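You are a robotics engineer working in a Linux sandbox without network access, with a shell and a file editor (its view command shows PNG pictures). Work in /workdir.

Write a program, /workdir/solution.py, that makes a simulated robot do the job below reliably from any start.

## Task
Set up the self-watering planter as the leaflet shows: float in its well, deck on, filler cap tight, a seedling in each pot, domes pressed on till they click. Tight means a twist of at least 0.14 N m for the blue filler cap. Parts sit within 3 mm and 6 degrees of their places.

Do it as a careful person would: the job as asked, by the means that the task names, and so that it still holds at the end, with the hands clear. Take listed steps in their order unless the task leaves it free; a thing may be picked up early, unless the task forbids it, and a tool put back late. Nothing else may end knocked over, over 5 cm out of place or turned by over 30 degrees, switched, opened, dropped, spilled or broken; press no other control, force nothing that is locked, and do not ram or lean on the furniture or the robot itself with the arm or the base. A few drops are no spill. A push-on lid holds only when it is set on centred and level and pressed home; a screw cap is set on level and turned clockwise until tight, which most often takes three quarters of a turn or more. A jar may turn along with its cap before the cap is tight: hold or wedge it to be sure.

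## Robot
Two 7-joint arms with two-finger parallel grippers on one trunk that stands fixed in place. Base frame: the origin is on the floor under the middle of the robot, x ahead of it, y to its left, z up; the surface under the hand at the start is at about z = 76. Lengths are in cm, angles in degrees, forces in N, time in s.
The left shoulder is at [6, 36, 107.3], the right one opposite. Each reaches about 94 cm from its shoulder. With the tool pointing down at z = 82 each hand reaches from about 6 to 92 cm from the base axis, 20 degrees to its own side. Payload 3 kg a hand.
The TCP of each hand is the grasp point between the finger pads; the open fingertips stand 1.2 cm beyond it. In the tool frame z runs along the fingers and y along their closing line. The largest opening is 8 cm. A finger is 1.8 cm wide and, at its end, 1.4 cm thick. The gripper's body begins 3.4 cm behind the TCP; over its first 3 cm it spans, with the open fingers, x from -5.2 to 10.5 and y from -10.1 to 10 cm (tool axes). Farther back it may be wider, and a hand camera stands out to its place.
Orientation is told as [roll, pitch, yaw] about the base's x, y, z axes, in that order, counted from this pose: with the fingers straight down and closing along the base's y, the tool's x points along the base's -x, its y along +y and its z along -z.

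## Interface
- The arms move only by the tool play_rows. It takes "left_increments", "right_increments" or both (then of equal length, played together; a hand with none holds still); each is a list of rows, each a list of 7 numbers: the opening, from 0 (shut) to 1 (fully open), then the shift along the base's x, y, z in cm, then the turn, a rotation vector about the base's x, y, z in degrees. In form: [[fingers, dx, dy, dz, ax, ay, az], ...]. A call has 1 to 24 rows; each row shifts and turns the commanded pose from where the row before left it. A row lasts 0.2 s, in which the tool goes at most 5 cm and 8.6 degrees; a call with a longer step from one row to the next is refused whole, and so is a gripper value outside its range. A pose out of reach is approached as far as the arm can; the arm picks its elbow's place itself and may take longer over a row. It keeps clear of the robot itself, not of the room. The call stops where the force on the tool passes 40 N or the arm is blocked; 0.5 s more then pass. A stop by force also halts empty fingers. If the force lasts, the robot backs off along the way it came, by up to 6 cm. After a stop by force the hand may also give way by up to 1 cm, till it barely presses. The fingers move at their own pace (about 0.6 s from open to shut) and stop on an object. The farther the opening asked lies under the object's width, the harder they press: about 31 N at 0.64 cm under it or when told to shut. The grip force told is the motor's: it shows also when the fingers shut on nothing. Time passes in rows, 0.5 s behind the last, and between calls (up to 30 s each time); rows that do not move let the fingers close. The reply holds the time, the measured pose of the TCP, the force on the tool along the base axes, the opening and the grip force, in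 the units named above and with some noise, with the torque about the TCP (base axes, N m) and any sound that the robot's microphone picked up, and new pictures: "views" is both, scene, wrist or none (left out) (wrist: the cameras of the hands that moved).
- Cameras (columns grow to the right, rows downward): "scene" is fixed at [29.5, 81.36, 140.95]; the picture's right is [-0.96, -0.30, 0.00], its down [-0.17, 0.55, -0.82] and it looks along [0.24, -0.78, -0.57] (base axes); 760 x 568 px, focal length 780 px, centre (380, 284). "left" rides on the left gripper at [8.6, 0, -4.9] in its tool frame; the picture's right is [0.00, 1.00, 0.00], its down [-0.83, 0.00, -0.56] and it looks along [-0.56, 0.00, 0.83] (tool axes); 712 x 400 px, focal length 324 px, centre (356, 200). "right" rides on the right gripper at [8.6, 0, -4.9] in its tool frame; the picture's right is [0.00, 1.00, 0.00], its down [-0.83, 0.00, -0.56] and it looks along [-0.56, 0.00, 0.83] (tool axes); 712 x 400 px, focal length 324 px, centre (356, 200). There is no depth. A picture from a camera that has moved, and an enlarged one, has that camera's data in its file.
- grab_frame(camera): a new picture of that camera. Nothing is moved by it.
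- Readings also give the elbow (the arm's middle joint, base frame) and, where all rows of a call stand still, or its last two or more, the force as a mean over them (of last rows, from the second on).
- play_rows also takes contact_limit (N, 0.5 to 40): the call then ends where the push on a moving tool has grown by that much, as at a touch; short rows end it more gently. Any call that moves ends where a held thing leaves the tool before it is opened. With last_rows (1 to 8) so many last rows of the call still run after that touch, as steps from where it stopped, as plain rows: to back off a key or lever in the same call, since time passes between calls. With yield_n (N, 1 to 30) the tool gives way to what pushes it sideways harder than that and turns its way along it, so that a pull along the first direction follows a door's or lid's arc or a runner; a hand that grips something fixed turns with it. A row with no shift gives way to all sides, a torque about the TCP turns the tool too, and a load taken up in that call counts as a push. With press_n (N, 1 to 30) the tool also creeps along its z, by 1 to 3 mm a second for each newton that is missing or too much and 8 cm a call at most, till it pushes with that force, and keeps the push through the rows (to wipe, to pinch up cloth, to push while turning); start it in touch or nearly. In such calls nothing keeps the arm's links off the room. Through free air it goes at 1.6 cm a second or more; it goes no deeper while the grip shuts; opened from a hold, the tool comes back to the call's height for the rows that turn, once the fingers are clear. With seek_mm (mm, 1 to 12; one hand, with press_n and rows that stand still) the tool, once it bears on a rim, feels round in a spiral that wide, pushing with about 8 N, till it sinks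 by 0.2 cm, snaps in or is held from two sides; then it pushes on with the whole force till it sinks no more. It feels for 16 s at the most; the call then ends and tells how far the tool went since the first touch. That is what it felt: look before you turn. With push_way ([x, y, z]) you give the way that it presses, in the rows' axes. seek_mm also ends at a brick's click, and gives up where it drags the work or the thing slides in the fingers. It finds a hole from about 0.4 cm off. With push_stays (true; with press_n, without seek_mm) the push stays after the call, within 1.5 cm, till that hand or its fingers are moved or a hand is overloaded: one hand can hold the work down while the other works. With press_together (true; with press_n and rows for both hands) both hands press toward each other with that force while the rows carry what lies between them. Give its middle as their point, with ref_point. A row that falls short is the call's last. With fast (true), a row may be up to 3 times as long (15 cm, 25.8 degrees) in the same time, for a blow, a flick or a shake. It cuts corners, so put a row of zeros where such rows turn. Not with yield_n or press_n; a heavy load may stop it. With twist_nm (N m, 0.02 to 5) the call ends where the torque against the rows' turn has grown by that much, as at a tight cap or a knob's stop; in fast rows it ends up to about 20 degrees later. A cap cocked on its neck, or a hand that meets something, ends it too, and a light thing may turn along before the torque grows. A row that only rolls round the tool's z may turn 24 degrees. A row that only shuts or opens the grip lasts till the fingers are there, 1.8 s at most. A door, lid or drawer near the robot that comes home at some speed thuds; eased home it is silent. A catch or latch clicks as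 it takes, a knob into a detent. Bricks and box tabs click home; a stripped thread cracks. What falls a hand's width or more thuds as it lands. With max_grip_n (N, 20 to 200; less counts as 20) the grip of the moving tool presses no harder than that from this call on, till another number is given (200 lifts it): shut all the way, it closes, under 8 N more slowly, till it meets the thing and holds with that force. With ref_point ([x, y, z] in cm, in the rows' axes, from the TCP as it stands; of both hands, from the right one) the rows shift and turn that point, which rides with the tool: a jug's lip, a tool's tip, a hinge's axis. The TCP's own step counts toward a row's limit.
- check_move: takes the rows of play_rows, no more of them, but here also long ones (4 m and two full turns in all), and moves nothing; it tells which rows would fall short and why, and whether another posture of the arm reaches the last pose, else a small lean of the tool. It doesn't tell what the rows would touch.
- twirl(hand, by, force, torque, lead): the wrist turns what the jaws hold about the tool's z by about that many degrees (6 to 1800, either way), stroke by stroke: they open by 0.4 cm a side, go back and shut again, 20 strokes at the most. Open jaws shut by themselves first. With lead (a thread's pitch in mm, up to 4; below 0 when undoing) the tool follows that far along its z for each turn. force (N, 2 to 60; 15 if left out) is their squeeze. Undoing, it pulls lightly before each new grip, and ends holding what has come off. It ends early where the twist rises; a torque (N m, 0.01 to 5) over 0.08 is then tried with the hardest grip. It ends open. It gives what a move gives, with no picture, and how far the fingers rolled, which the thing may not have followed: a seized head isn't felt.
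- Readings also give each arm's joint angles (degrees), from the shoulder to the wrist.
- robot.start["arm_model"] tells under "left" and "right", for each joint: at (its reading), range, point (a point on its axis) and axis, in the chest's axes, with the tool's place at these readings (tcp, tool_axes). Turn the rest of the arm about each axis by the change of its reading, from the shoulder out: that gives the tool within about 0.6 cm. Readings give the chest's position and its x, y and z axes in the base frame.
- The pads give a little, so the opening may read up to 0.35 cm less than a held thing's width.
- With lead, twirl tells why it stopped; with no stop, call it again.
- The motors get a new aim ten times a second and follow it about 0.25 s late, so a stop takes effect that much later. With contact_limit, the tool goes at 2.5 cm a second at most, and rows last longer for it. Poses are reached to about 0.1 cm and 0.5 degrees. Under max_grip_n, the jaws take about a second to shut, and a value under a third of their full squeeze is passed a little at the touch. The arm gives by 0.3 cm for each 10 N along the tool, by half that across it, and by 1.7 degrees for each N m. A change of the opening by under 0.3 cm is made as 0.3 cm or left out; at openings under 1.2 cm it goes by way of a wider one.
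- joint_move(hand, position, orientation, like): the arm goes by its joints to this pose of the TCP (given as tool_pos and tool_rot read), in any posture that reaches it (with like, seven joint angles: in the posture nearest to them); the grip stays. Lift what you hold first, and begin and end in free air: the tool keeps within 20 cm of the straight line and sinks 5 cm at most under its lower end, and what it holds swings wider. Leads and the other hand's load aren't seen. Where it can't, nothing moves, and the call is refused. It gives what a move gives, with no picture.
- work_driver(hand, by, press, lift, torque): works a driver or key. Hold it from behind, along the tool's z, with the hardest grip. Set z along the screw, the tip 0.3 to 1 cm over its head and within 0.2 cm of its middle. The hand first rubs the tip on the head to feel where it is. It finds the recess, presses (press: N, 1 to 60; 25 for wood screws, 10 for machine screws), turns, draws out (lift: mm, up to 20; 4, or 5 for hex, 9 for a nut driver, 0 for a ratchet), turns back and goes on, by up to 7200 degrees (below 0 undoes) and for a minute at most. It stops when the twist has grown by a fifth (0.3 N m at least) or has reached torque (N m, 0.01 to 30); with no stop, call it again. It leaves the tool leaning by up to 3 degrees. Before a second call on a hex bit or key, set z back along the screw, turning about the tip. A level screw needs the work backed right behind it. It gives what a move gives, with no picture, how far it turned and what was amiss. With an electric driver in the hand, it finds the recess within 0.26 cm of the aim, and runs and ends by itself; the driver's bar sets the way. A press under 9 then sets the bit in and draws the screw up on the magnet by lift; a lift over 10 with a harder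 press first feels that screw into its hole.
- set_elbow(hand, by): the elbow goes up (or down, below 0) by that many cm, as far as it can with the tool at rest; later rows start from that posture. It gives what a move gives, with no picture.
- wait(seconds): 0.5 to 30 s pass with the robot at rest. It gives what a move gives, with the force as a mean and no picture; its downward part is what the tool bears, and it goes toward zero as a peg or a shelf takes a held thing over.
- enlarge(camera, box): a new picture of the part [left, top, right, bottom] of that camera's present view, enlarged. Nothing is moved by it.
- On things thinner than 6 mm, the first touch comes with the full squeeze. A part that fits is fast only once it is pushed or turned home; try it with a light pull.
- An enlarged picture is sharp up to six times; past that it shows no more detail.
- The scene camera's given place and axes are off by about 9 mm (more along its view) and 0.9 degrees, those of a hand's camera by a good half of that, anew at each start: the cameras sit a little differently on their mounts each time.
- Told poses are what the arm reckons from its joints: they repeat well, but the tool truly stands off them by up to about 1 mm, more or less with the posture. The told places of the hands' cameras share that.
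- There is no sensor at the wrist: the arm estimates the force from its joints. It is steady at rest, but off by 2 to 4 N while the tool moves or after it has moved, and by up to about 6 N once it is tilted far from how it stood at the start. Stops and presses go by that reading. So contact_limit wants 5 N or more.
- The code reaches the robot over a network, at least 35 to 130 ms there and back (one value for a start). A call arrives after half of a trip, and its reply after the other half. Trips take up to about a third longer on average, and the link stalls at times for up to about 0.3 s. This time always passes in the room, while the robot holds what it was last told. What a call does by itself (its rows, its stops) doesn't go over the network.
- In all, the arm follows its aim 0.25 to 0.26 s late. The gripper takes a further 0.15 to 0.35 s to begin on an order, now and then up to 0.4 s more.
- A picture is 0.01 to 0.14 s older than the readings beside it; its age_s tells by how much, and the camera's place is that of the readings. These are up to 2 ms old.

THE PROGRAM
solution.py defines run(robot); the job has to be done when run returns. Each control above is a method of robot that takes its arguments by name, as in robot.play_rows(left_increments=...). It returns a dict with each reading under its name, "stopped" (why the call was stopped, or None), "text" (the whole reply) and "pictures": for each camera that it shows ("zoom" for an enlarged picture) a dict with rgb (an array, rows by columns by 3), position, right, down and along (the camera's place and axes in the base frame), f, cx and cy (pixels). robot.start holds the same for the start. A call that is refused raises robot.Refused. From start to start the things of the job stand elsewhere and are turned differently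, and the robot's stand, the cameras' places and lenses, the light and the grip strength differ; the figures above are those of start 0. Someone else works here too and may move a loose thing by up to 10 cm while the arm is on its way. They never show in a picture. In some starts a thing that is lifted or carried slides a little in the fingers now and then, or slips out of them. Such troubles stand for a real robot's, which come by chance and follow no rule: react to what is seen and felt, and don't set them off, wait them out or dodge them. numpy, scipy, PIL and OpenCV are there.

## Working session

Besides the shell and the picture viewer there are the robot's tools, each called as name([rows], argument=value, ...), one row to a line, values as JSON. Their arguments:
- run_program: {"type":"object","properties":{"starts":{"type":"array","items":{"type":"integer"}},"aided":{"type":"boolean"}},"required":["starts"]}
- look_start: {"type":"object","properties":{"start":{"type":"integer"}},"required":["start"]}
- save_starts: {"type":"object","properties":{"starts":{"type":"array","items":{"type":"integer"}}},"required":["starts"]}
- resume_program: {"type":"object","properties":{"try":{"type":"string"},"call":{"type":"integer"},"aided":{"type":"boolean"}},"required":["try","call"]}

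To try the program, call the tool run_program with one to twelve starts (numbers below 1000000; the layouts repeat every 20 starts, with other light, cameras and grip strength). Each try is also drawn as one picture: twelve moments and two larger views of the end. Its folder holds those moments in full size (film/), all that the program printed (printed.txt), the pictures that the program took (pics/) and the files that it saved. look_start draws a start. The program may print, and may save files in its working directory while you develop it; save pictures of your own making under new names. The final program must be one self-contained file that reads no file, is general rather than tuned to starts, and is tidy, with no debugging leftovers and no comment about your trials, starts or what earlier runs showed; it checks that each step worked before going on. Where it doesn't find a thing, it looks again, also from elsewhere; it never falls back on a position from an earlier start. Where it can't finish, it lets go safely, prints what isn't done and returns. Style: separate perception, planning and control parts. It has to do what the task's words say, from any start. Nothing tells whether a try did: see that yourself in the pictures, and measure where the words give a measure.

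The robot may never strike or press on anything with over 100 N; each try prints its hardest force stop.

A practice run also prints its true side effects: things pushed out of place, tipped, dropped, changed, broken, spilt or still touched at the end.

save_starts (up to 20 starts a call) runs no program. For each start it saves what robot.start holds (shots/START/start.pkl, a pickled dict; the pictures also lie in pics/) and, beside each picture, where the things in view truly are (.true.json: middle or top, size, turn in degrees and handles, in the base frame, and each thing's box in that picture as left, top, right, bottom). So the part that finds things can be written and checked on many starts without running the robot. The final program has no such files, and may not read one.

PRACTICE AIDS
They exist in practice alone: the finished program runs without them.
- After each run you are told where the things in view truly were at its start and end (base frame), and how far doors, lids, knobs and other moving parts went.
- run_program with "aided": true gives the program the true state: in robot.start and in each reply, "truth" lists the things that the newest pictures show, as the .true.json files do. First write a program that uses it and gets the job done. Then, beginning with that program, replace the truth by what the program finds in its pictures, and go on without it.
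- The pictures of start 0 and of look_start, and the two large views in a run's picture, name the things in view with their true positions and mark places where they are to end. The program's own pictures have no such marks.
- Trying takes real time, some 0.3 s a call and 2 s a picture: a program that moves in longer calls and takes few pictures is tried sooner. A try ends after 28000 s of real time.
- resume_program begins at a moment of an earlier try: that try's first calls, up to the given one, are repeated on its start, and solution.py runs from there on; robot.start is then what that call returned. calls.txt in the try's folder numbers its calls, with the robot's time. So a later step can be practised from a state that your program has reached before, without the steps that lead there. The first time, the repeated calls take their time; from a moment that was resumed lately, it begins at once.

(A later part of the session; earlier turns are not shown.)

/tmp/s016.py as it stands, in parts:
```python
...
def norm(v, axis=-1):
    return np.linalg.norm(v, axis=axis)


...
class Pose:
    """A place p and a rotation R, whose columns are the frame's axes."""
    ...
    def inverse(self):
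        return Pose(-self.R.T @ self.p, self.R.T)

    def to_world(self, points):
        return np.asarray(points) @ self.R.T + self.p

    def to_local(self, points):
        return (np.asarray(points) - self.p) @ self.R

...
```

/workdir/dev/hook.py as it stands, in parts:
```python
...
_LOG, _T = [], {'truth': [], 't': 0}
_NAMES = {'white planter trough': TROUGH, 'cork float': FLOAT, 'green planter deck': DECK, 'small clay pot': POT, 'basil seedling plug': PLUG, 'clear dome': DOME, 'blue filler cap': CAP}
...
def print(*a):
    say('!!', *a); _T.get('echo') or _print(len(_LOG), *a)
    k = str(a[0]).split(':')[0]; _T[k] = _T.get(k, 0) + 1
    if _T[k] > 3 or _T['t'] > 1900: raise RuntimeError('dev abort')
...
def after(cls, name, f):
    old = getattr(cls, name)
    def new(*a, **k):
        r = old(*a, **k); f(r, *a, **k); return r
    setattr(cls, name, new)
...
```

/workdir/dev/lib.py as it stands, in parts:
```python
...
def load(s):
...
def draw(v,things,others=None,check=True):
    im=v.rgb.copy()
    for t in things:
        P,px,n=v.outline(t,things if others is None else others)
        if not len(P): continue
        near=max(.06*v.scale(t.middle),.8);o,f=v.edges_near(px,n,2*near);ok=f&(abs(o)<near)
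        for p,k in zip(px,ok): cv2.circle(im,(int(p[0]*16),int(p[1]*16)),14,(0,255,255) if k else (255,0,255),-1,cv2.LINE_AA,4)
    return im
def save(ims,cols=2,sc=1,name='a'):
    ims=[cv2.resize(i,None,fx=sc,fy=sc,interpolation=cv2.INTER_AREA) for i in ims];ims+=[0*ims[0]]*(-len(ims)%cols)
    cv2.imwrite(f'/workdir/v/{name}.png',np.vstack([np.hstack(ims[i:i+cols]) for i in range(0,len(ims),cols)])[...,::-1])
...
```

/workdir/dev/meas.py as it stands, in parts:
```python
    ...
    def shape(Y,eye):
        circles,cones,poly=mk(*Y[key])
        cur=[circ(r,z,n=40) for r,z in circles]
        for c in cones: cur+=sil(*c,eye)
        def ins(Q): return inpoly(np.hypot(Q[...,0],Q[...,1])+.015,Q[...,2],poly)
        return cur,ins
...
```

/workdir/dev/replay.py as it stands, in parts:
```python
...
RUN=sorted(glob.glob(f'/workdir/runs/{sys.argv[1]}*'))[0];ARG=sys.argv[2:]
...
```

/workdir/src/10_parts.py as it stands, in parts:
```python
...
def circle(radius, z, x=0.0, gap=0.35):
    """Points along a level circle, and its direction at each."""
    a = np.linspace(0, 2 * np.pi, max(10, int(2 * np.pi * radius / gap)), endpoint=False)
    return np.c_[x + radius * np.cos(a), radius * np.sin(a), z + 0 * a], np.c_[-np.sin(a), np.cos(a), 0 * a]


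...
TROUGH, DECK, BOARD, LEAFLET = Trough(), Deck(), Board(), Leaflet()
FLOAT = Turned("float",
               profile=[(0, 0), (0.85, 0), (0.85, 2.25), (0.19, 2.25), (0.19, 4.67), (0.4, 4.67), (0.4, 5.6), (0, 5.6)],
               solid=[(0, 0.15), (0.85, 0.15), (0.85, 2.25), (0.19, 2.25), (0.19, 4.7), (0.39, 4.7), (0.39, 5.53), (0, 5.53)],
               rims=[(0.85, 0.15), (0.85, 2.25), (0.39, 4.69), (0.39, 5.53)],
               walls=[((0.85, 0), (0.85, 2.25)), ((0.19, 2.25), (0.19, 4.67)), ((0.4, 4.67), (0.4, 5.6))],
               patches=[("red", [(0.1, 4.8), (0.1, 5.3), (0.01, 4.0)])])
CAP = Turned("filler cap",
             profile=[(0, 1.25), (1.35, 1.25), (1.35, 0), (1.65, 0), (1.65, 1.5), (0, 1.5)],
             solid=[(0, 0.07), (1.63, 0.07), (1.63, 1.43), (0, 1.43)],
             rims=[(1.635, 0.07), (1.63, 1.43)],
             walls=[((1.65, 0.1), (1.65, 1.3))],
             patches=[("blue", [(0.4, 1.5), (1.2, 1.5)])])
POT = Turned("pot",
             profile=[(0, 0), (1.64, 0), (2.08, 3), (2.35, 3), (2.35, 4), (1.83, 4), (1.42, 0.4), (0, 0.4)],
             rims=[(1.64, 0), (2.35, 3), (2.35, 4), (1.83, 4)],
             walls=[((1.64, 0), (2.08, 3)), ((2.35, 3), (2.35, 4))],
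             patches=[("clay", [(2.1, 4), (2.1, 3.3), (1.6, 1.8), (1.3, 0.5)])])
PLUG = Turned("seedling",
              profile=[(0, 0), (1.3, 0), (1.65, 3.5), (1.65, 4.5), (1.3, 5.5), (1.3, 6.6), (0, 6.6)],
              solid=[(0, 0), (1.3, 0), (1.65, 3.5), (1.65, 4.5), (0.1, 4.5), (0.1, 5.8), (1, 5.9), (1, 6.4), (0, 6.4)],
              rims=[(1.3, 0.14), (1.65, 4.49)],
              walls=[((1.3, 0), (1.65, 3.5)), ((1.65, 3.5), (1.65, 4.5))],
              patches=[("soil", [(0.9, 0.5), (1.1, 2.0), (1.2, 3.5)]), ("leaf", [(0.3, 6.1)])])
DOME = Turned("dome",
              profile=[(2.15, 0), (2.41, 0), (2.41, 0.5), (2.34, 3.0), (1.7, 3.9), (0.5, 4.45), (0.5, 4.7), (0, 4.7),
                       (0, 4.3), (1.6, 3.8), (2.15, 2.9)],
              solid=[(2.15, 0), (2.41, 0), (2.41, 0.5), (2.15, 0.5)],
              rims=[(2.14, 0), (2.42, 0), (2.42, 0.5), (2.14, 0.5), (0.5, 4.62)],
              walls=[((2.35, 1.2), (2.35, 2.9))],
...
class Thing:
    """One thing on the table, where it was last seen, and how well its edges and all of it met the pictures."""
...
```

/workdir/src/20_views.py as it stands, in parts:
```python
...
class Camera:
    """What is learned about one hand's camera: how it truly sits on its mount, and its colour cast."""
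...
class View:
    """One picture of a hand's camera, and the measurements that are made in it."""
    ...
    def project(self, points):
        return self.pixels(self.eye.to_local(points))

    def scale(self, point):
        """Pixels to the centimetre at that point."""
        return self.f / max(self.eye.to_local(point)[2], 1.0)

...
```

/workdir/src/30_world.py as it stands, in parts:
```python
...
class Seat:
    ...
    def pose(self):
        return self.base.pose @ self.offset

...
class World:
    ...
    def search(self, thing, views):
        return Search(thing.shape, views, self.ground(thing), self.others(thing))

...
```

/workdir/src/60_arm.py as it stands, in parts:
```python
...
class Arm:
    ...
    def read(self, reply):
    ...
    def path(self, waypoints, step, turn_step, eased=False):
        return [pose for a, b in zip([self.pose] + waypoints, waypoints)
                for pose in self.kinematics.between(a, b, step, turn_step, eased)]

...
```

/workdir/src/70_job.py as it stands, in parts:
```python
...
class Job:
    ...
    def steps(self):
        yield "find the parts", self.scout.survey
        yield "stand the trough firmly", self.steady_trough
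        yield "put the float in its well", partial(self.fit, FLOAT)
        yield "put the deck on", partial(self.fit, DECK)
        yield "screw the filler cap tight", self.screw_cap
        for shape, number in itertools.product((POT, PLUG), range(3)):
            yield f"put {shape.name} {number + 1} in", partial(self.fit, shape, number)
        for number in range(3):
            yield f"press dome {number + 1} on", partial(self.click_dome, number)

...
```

View /workdir/v/a.png

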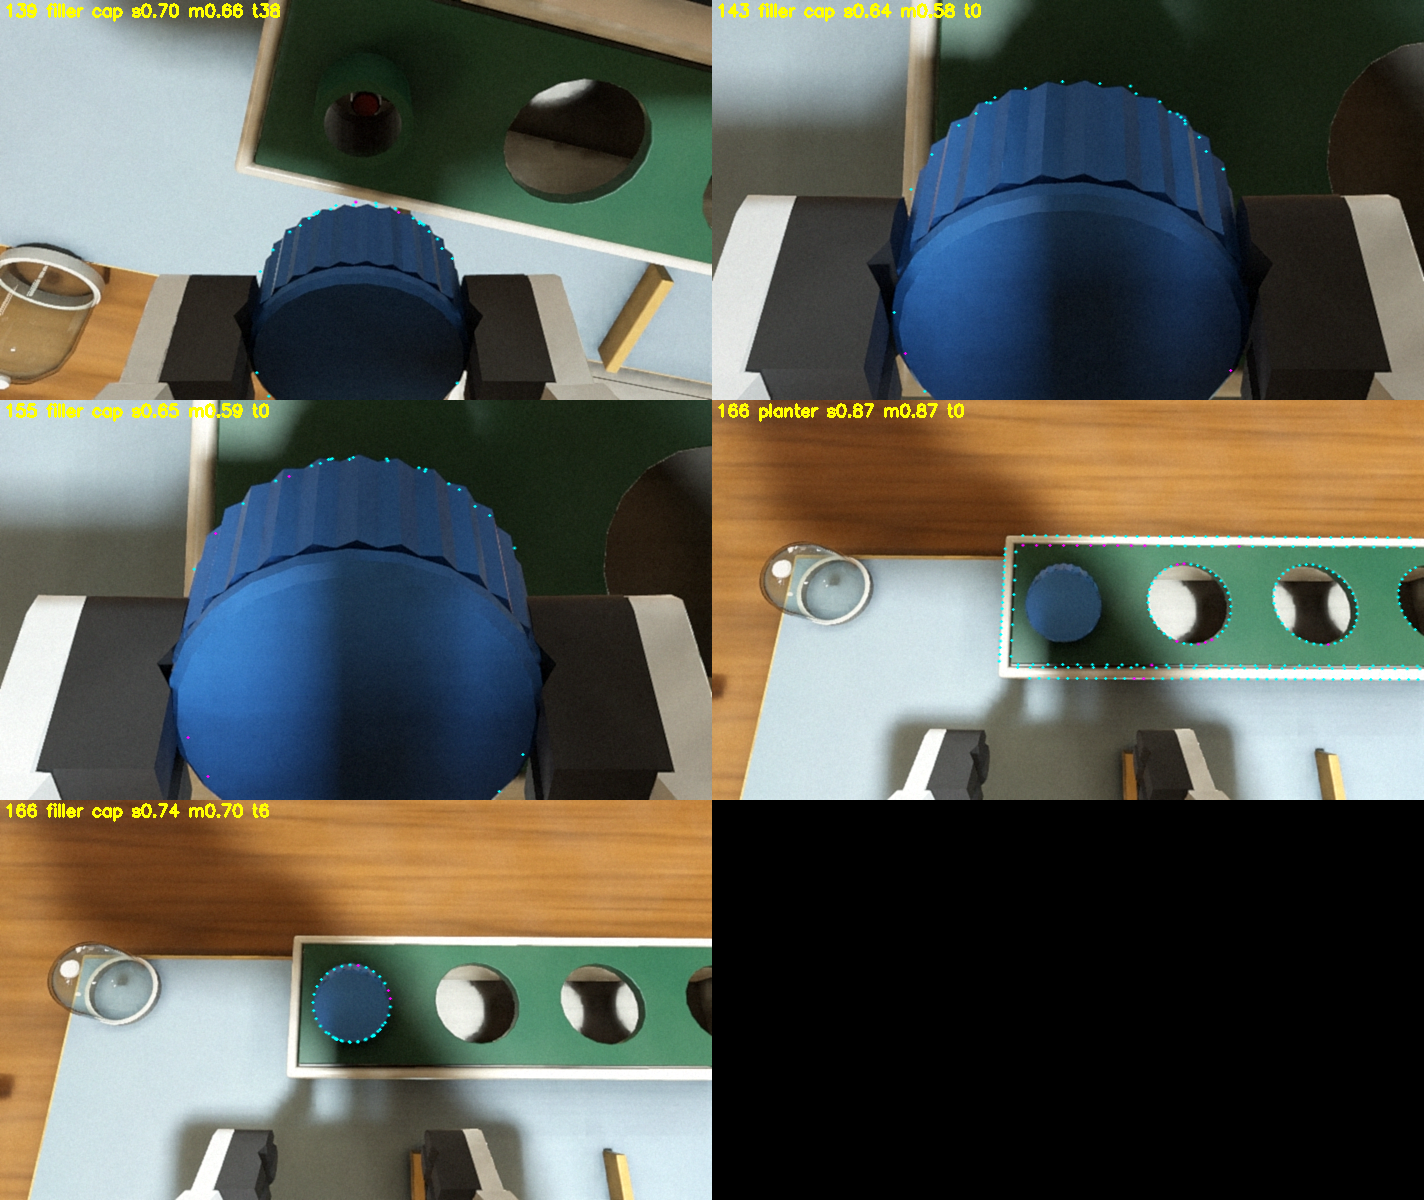

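```bash
cd /workdir && grep -h -H " held " runs/01[5-9]_*/trace.txt | sed 's/runs.//; s/.trace.txt//; s/filler cap/cap/' | python -c "
import sys,re,numpy as np,collections
M=collections.defaultdict(list)
for l in sys.stdin:
    m=re.search(r'held (\w+) m([\d.]+) slid \[(.*?)\] \[(.*?)\]\s+err\[(.*?)\] tilt ([\d.]+)/(\d+)',l)
    if not m: continue
    s,t,e=(np.array(m[i].split(),float) for i in (3,4,5));M[m[1]].append(float(m[2]))
    if abs(s).max()>.15 or abs(t).max()>1.5 or abs(e).max()>.17 or abs(float(m[6])-float(m[7]))>2.5: print(l.strip()[:190])
for k,v in M.items(): print(k,len(v),np.percentile(v,[0,10,50,90]).round(2))
"; grep -B12 -A6 slipped runs/019_start1/trace.txt | cut -c1-220
```

```text
015_start8:  102 80   held float m0.70 slid [-0.03  0.03 -0.01] [-0.13 -1.98  0.04]  err[-0.03 -0.07  0.02] tilt 2.1/0
015_start8:  197 138   held cap m0.67 slid [-0.03 -0.01 -0.04] [-0.24  2.1  -0.04]  err[ 0.02 -0.15 -0.13] tilt 1.7/0
016_start1:  129 91   held float m0.56 slid [-0.16  0.02 -0.19] [ 0.04 -0.   -0.02]  err[-0.02 -0.16  0.08] tilt 0.4/1
016_start1:  157 102   held float m0.52 slid [-0.33  0.03 -0.04] [ 0.01  0.   -0.01]  err[ 0.01  0.02 -0.11] tilt 0.4/3
016_start1:  444 282   held cap m0.62 slid [ 0.01  0.04 -0.02] [ 0.   -3.03 -0.  ]  err[-0.03  0.04  0.03] tilt 3.2/0
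016_start1:  446 286   held cap m0.64 slid [-0.03  0.   -0.02] [ 0.   -0.01  0.  ]  err[-0.06  0.03  0.04] tilt 0.4/3
017_start0:  206 134   held cap m0.60 slid [ 0.17  0.02 -0.09] [ 0.   -0.02 -0.  ]  err[-0.15 -0.07  0.05] tilt 0.4/1
017_start0:  648 347   held dome m0.72 slid [-0.19  0.    0.11] [ 0.01 -0.06  0.  ]  err[ 0.07  0.07 -0.16] tilt 0.6/1
017_start15:  133 79   held float m0.62 slid [ 0.15 -0.01  0.19] [-0.01 -0.01  0.  ]  err[-0.03 -0.08  0.09] tilt 0.1/0
017_start15:  706 370   held dome m0.75 slid [-0.07  0.01  0.05] [-0.02 -0.04  0.01]  err[ 0.18 -0.07 -0.08] tilt 0.3/0
017_start15:  874 467   held dome m0.64 slid [-0.14 -0.03  0.04] [-0.01 -3.38 -0.03]  err[ 0.18  0.21 -0.08] tilt 92.3/93
017_start15:  877 470   held dome m0.63 slid [-0.02  0.   -0.02] [-0.01 -0.03 -0.03]  err[0.13 0.2  0.01] tilt 88.9/90
017_start15: 1120 638   held dome m0.69 slid [-0.15 -0.02  0.08] [-0.   -0.04  0.  ]  err[ 0.19 -0.05 -0.06] tilt 89.0/89
017_start15: 1227 710   held dome m0.69 slid [-0.17  0.04  0.15] [ 0.   -0.04 -0.06]  err[ 0.2  -0.08 -0.09] tilt 89.1/89
017_start8:  224 135   held cap m0.63 slid [ 0.08 -0.03 -0.12] [0.01 3.49 0.  ]  err[-0.1  -0.03  0.07] tilt 3.4/0
017_start8:  227 139   held cap m0.63 slid [ 0.02  0.   -0.02] [0.   0.01 0.  ]  err[-0.1  -0.05  0.14] tilt 0.1/3
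017_start8:  708 387   held dome m0.74 slid [-0.16 -0.02  0.08] [ 0.   -0.04  0.  ]  err[ 0.07 -0.13 -0.08] tilt 0.2/0
017_start9:  253 158   held cap m0.59 slid [ 0.12  0.   -0.12] [ 0.01 -0.04 -0.  ]  err[-0.31 -0.08  0.06] tilt 0.2/0
017_start9:  741 396   held dome m0.76 slid [-0.17  0.02  0.09] [ 0.   -0.06  0.  ]  err[ 0.12 -0.06 -0.12] tilt 0.5/0
019_start1:  683 416   held dome m0.41 slid [ 0.01 -0.06  0.02] [ 0.   -0.03  0.  ]  err[-0.3   0.21  0.11] tilt 0.5/11
019_start1:  741 452   held dome m0.68 slid [0.01 0.01 0.03] [ 0.    0.04 -0.  ]  err[ 0.04 -0.19  0.03] tilt 0.7/1
019_start14:  655 385   held seedling m0.44 slid [ 0.09 -0.    0.44] [ 0.01 27.56  0.01]  err[-0.34 -0.32 -0.12] tilt 15.3/13
019_start14:  658 388   held seedling m0.39 slid [0.   0.04 0.01] [ 0.01 -0.01  0.01]  err[-0.3  -0.15 -0.39] tilt 11.6/39
019_start16:  131 89   held trough m0.67 slid [0.   0.02 0.03] [0.01 0.   0.13]  err[-0.05 -0.47 -0.05] tilt 0.2/0 yaw0.3
019_start16:  947 595   held dome m0.69 slid [-0.53 -0.02  0.28] [-0.01  1.87  0.02]  err[ 0.18  0.21 -0.56] tilt 86.8/88
019_start16:  948 598   held dome m0.69 slid [ 0.01 -0.    0.01] [-0.02  0.01  0.02]  err[ 0.14  0.17 -0.45] tilt 89.1/91
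019_start17:  197 139   held cap m0.66 slid [ 0.25  0.01 -0.02] [  0.   -37.73   0.  ]  err[-0.23  0.03 -0.06] tilt 37.7/0
019_start17:  200 143   held cap m0.56 slid [-0.01  0.01 -0.01] [0. 0. 0.]  err[-0.21  0.06  0.13] tilt 0.3/37
019_start17:  218 155   held cap m0.55 slid [ 0.09 -0.01  0.15] [-0.   -0.01 -0.  ]  err[-0.12  0.1  -0.36] tilt 0.1/34
float 15 [0.46 0.54 0.63 0.68]
deck 16 [0.73 0.74 0.77 0.8 ]
cap 16 [0.53 0.56 0.6  0.65]
pot 39 [0.64 0.69 0.74 0.78]
seedling 37 [0.39 0.49 0.69 0.72]
dome 48 [0.41 0.66 0.69 0.75]
trough 4 [0.61 0.62 0.65 0.68]
  472 276   held seedling m0.69 slid [-0.02 -0.03 -0.03] [-0.01 -0.06  0.  ]  err[0.07 0.07 0.01] tilt 0.3/0
  472 277   planter ['0.81', '0.81']  err[-0.08 -0.04  0.03] tilt 0.2/0 yaw-0.7
  472 277   base pot ['0.79'] [51.45 -1.44 81.95]  err[-0.05 -0.04  0.05] tilt 0.2/0
  484 282   lowered left -0.01 off [ 0.08 -0.05 -0.01] F [-0.2 -0.7  0.6] op 3.19 dq 23
  487 285   planter ['0.83', '0.83']  err[-0.09 -0.05  0.02] tilt 0.2/0 yaw-0.7
  487 285   seen_in seedling True [(0.52, 0.5, [0.02, 0.02, -0.02], 0.1), (0.52, 0.52, [0.22, -0.08, 0.43], 4.2)]
  487 285 == put seedling 2 in
  487 285 take left seedling cost 5.9 [54.7  9.3 82. ] y15 l[ 0. -0.] -> [51.3 -7.8 80.3] tilt 0>0
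  492 289   refit seedling 1 s0.70 m0.71 n9 [54.77  9.27 80.35] t0  err[-0.03 -0.03 -0.05] tilt 0.0/0
  497 292   refit seedling 1 s0.67 m0.69 n9 [54.77  9.24 80.35] t0  err[-0.03 -0.06 -0.05] tilt 0.0/0
  497 292   refit seedling 2 s0.75 m0.76 n2 [54.77  9.26 80.36] t0  err[-0.03 -0.04 -0.04] tilt 0.0/0
  508 299    play_rows {} stopped in row 7 (left hand): the held thing left the tool; the commanded pose is now the measured one [54.81, 9.25, 85.57] [1.2, -1.0, 0.7]
  510 300 !! To put seedling 2 in: the seedling slipped out of the fingers.
  518 309   seen_in seedling False [(0.06, 0.09, [-0.04, 0.03, 0.01], 0.1), (0.21, 0.4, [-0.27, -0.15, -0.16], 5.4)]
  518 309   seen_in seedling False [(0.08, 0.13, [0.0, 0.03, 0.03], 0.1), (0.09, 0.15, [-0.28, 0.13, 0.06], 1.3)]
  518 309   parts seedling [([49.3, 9.0, 80.3], 0.78, 0), ([54.8, 9.1, 80.3], 0.76, 0)] doubt 0
  518 309 take left seedling cost 5.9 [54.8  9.1 82. ] y15 l[-0.  0.] -> [51.3 -7.8 80.3] tilt 0>0
  526 313   refit seedling 1 s0.68 m0.69 n9 [54.83  9.16 80.34] t0  err[ 0.03 -0.04 -0.06] tilt 0.0/0
  531 316   refit seedling 1 s0.68 m0.70 n9 [54.81  9.15 80.36] t0  err[ 0.01 -0.05 -0.04] tilt 0.0/0
```

```bash
cd /workdir && cat > dev/getheld.py <<'E'
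"getheld.py RUN : saves the in-hand pictures of a run with the expected and the true pose"
import sys,pickle
src=open('/workdir/dev/replay.py').read()
sys.argv=[sys.argv[0],sys.argv[1],'own','quiet']
a,b=src.split("_T['echo']=True")
exec(a)
H=[]
def rec(r,s,pose,tool):
    v=s.views[0];c=[q for q in _T['truth'] if _NAMES.get(q['name']) is s.shape]
    q=min(c,key=lambda q:norm(r.middle-q['centre'])) if c else None
    H.append(dict(run=os.path.basename(RUN),call=len(_LOG),name=s.shape.name,pose=(pose.p,pose.R),tool=(tool.p,tool.R),pic=_LOG[-1][2]['pictures']['zoom'],opening=2*norm(v.fingers[0].pose.p-tool.p),mount=(v.camera.mount.p,v.camera.mount.R),cast=v.camera.cast,truth=q,found=(r.pose.p,r.pose.R)))
after(Search,'held',rec)
exec("_T['echo']=True"+b)
pickle.dump(H,open(f'/workdir/dev/held_{sys.argv[1]}.pkl','wb'));print(sys.argv[1],len(H))
E
cat par.sh; (ls runs | grep -E '^01[79]_' | while read r; do [ -f runs/$r/log.pkl ] && echo $r; done) | xargs -P2 -n1 timeout 560 python dev/getheld.py 2>&1 | tail -20
```

```text
#!/bin/bash
# par.sh script  -> runs it over all 20 starts on two cores
cd /workdir; python $1 0 1 2 3 4 5 6 7 8 9 > v/o1.txt 2>&1 & python $1 10 11 12 13 14 15 16 17 18 19 > v/o2.txt 2>&1; wait; cat v/o1.txt v/o2.txt
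017_start0 12
017_start15 29
017_start8 13
017_start9 13
019_start1 12
019_start14 17
019_start15 15
019_start17 5
019_start16 22
019_start4 1
019_start2 13
```

```bash
cd /workdir && cat > dev/heldlib.py <<'E'
exec(open('/workdir/dev/lib.py').read())
SH={s.name:s for s in (TROUGH,DECK,FLOAT,CAP,POT,PLUG,DOME)}
HS=[h for f in sorted(glob.glob('/workdir/dev/held_*.pkl')) for h in pickle.load(open(f,'rb'))]
def hview(h):
    c=Camera();c.mount=Pose(*h['mount']);c.cast=h['cast']
    return View(c,{**h['pic'],'rgb':cv2.imdecode(h['pic']['rgb'],-1)},Pose(*h['tool']),h['opening'])
E
cat > dev/t24.py <<'E'
exec(open('/workdir/dev/heldlib.py').read())
ims=[]
for h in HS:
    if (h['run'],h['call']) in [('019_start1',416),('019_start14',385),('019_start17',139),('019_start16',595),('017_start9',158),('017_start0',134)]:
        v=hview(h);im=draw(v,[Thing(SH[h['name']],Pose(*h['pose']))],[]);cv2.putText(im,f"{h['run']} {h['call']}",(4,16),0,.55,(255,255,0),2);ims.append(im)
        print(h['run'],h['call'],h['truth'],Pose(*h['pose']).to_world(SH[h['name']].middle),Pose(*h['tool']).R.round(2).tolist())
save(ims)
E
python dev/t24.py; awk '($2>=400 && $2<=432)' runs/019_start1/trace.txt | cut -c1-250
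```

```text
017_start0 134 {'name': 'blue filler cap', 'centre': [51.3, -5.4, 90.3], 'size': [3.3, 3.3, 1.5], 'yaw': -116.0, 'tilt': 1, 'foot_top_z': [89.6, 91.1]} [51.33 -5.44 90.29] [[-0.95, -0.26, 0.16], [-0.25, 0.97, 0.05], [-0.17, 0.01, -0.99]]
017_start9 158 {'name': 'blue filler cap', 'centre': [55.3, -11.8, 90.3], 'size': [3.3, 3.3, 1.5], 'yaw': -179.0, 'tilt': 0, 'foot_top_z': [89.5, 91.0]} [ 55.12 -11.85  90.26] [[-0.95, -0.26, 0.17], [-0.26, 0.96, 0.05], [-0.17, 0.0, -0.99]]
019_start1 416 {'name': 'clear dome', 'centre': [51.5, -8.0, 94.2], 'size': [4.8, 4.5, 4.7], 'yaw': -81.0, 'tilt': 11, 'foot_top_z': [91.3, 97.1]} [51.25 -7.77 94.33] [[-0.7, 0.71, -0.12], [0.7, 0.71, 0.12], [0.17, 0.0, -0.99]]
019_start14 385 {'name': 'basil seedling plug', 'centre': [52.7, 17.2, 85.7], 'size': [3.3, 3.3, 6.6], 'yaw': 120.0, 'tilt': 13, 'foot_top_z': [82.1, 89.4]} [52.65 17.18 85.74] [[-0.38, -0.71, -0.59], [-0.38, 0.7, -0.6], [0.84, -0.0, -0.54]]
019_start16 595 {'name': 'clear dome', 'centre': [47.5, -23.0, 83.7], 'size': [4.8, 4.5, 4.7], 'yaw': -4.0, 'tilt': 88, 'foot_top_z': [81.1, 86.2]} [ 47.54 -22.95  83.71] [[-0.47, -0.76, -0.44], [-0.59, 0.64, -0.48], [0.66, 0.04, -0.75]]
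019_start17 139 {'name': 'blue filler cap', 'centre': [51.3, -10.4, 90.4], 'size': [3.3, 3.3, 1.5], 'yaw': 101.0, 'tilt': 0, 'foot_top_z': [89.6, 91.1]} [ 51.31 -10.32  90.28] [[-0.95, -0.26, -0.17], [-0.25, 0.97, -0.05], [0.18, -0.0, -0.98]]
  662 403   refit dome 1 s0.76 m0.74 n2 [ 60.24 -35.45  79.49] t0  err[-0.06 -0.05  0.09] tilt 0.0/0
  667 406   refit dome 1 s0.68 m0.65 n9 [ 59.96 -35.95  79.71] t13  err[-0.34 -0.55  0.31] tilt 13.4/0
  667 406   refit dome 2 s0.63 m0.67 n2 [ 60.   -35.83  79.53] t12  err[-0.3  -0.43  0.13] tilt 12.1/0
  683 416   held dome m0.41 slid [ 0.01 -0.06  0.02] [ 0.   -0.03  0.  ]  err[-0.3   0.21  0.11] tilt 0.5/11
  683 417   planter ['0.71', '0.71']  err[-0.03 -0.02  0.02] tilt 0.5/0 yaw-0.4
  683 417   base pot ['0.78'] [51.34 -7.83 81.93]  err[ 0.04 -0.03  0.03] tilt 0.5/0
  691 419    play_rows {'contact_limit': 6.0} stopped in row 24 (right hand): the force on the tool changed by as much as was asked [51.36, -7.85, 87.06] [-0.2, 0.4, 3.6]
  693 420   lowered left 0.27 off [-0.03  0.04  0.27] F [-0.1  0.4  3. ] op 4.6 dq 26
  697 423   planter ['0.72', '0.72']  err[ 0.   -0.05  0.01] tilt 0.5/0 yaw-0.4
  697 423   seen_in dome True [(0.54, 0.5, [0.04, 0.01, -0.04], 0.6), (0.7, 0.68, [0.22, -0.06, 0.07], 0.6)]
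  704 429    play_rows {'contact_limit': 6.0} stopped in row 9 (right hand): the force on the tool changed by as much as was asked [51.4, -7.89, 89.98] [-1.9, 0.3, 0.8]
  710 432    play_rows {'press_n': 20} heard: snap [51.45, -7.81, 89.82] [-5.2, -1.5, 21.4]
```

View /workdir/v/a.png

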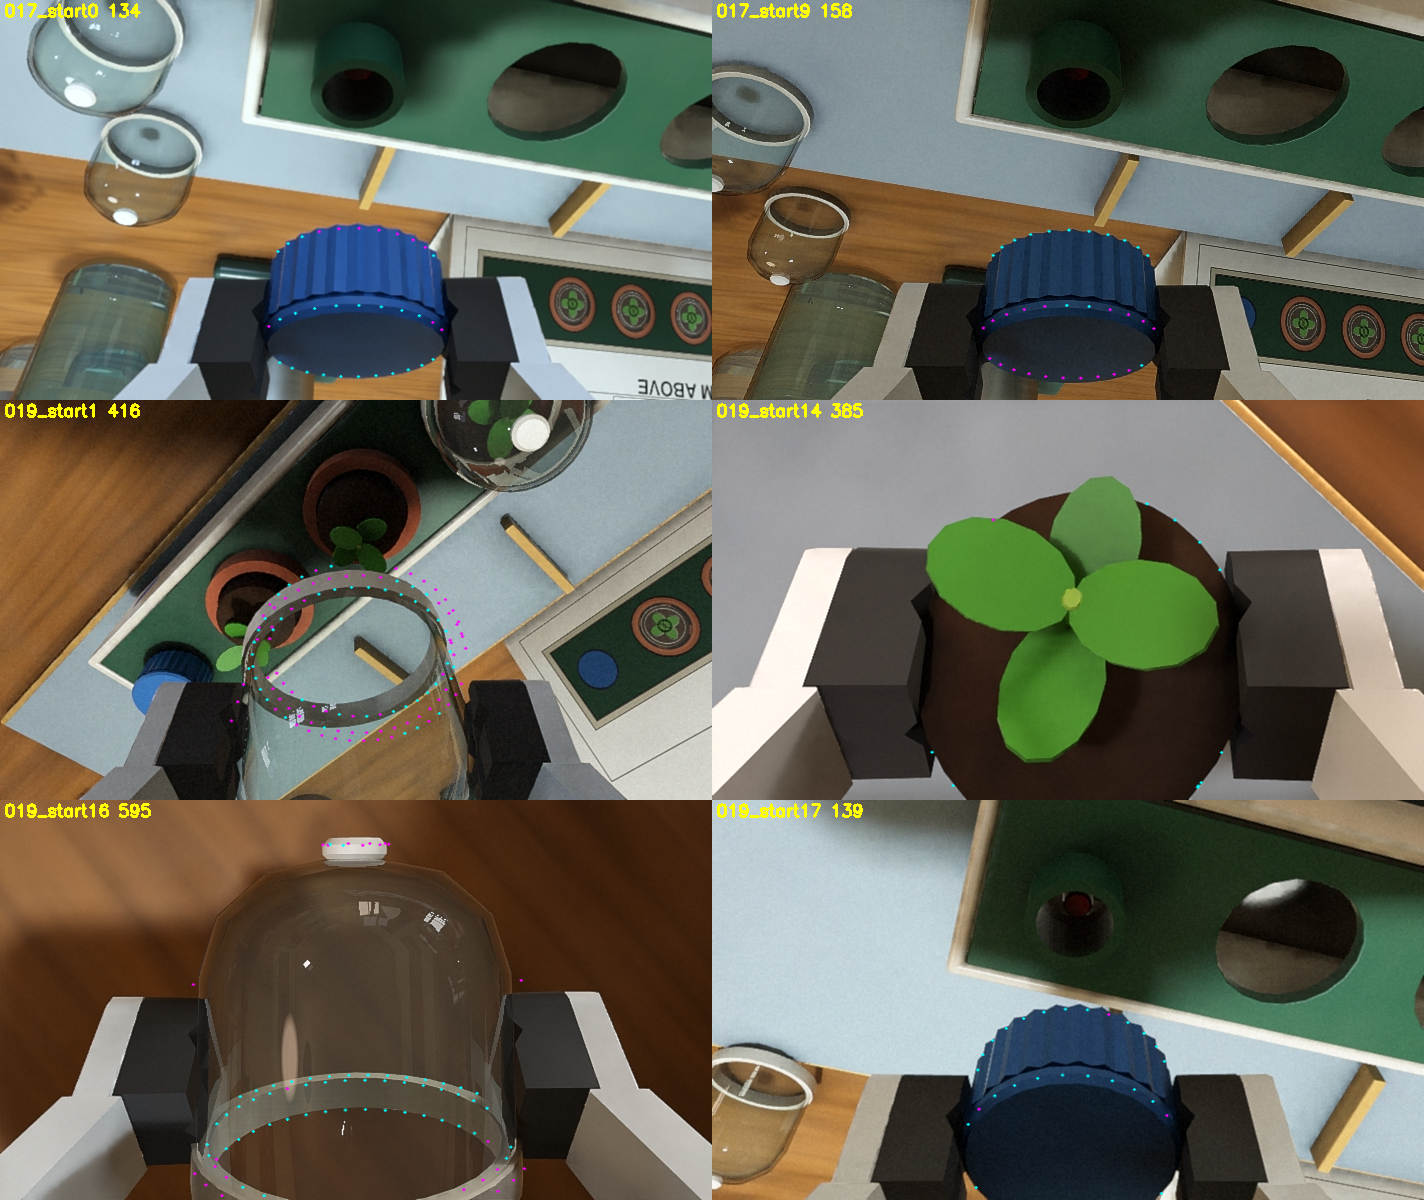

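```bash
cd /workdir && cat > dev/t25.py <<'E'
exec(open('/workdir/dev/heldlib.py').read())
C=[h for h in HS if h['name']=='filler cap']
ims=[]
for h in C:
    P=Pose(*h['pose']);T=Pose(*h['tool']);print(h['run'],h['call'],(P.to_world(CAP.middle)-h['truth']['centre'])@T.R,T.to_local(P.p),round(hview(h).scale(P.p)), T.tilt)
h0=[h for h in C if h['run']=='019_start17'][0];hold=Pose(*h0['tool']).inverse()@Pose(*h0['pose'])
for h,P in [(h,Pose(*h['tool'])@hold) for h in C if h['run']=='019_start17' and h['call']==143]+[(h,Pose(*h['pose'])) for h in C if h['run'] in('017_start0','019_start2','019_start16')]:
    v=hview(h);c=v.project(P.to_world(CAP.middle));s=2.2*v.scale(P.p);k=712/(2*s)
    M=np.array([[k,0,356-k*c[0]],[0,k,250-k*c[1]]]);im=cv2.warpAffine(np.uint8(255*(v.rgb/255)**.6),M,(712,560),flags=cv2.INTER_CUBIC)
    for (r,z),col in [((1.62,0.),(255,0,0)),((1.62,1.2),(255,255,0)),((1.5,1.5),(0,255,0))]:
        for u in v.project(P.to_world(circle(r,z,gap=.2)[0]))@M[:,:2].T+M[:,2]: cv2.circle(im,(int(u[0]*16),int(u[1]*16)),20,col,-1,cv2.LINE_AA,4)
    ims.append(im)
save(ims)
E
python dev/t25.py
```

```text
017_start0 134 [-0.02 -0.05  0.01] [ 0.22 -0.04  1.69] 51 170.29183495940546
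017_start15 129 [-0.02 -0.    0.03] [0.24 0.05 1.72] 52 170.09949999834228
017_start8 135 [ 0.02 -0.03  0.07] [-0.26  0.03  1.72] 56 169.9980205451173
017_start8 139 [ 0.08 -0.08 -0.1 ] [-0.13 -0.    1.6 ] 55 173.28145406869407
017_start9 158 [0.19 0.   0.  ] [0.24 0.03 1.71] 51 170.09949999834228
019_start1 143 [ 0.12 -0.02 -0.12] [0.23 0.01 1.76] 51 170.09550089383717
019_start14 172 [-0.04 -0.01  0.05] [-0.02  0.01  1.72] 52 179.50000146217383
019_start15 142 [ 0.01  0.1  -0.07] [0.51 0.06 1.66] 50 160.10000000000002
019_start16 213 [-0.1  -0.01  0.13] [-0.46 -0.    1.63] 60 160.29975627573177
019_start17 139 [-0.05  0.08  0.11] [-0.27  0.03  1.7 ] 58 169.79951500492356
019_start17 143 [0.24 0.05 0.08] [-0.45  0.04  1.44] 95 132.29992059369894
019_start17 155 [-0.28  0.11  0.17] [-0.45  0.05  1.43] 95 131.9996857007919
019_start2 140 [ 0.04  0.06 -0.01] [0.45 0.02 1.7 ] 50 159.99616416618827
```

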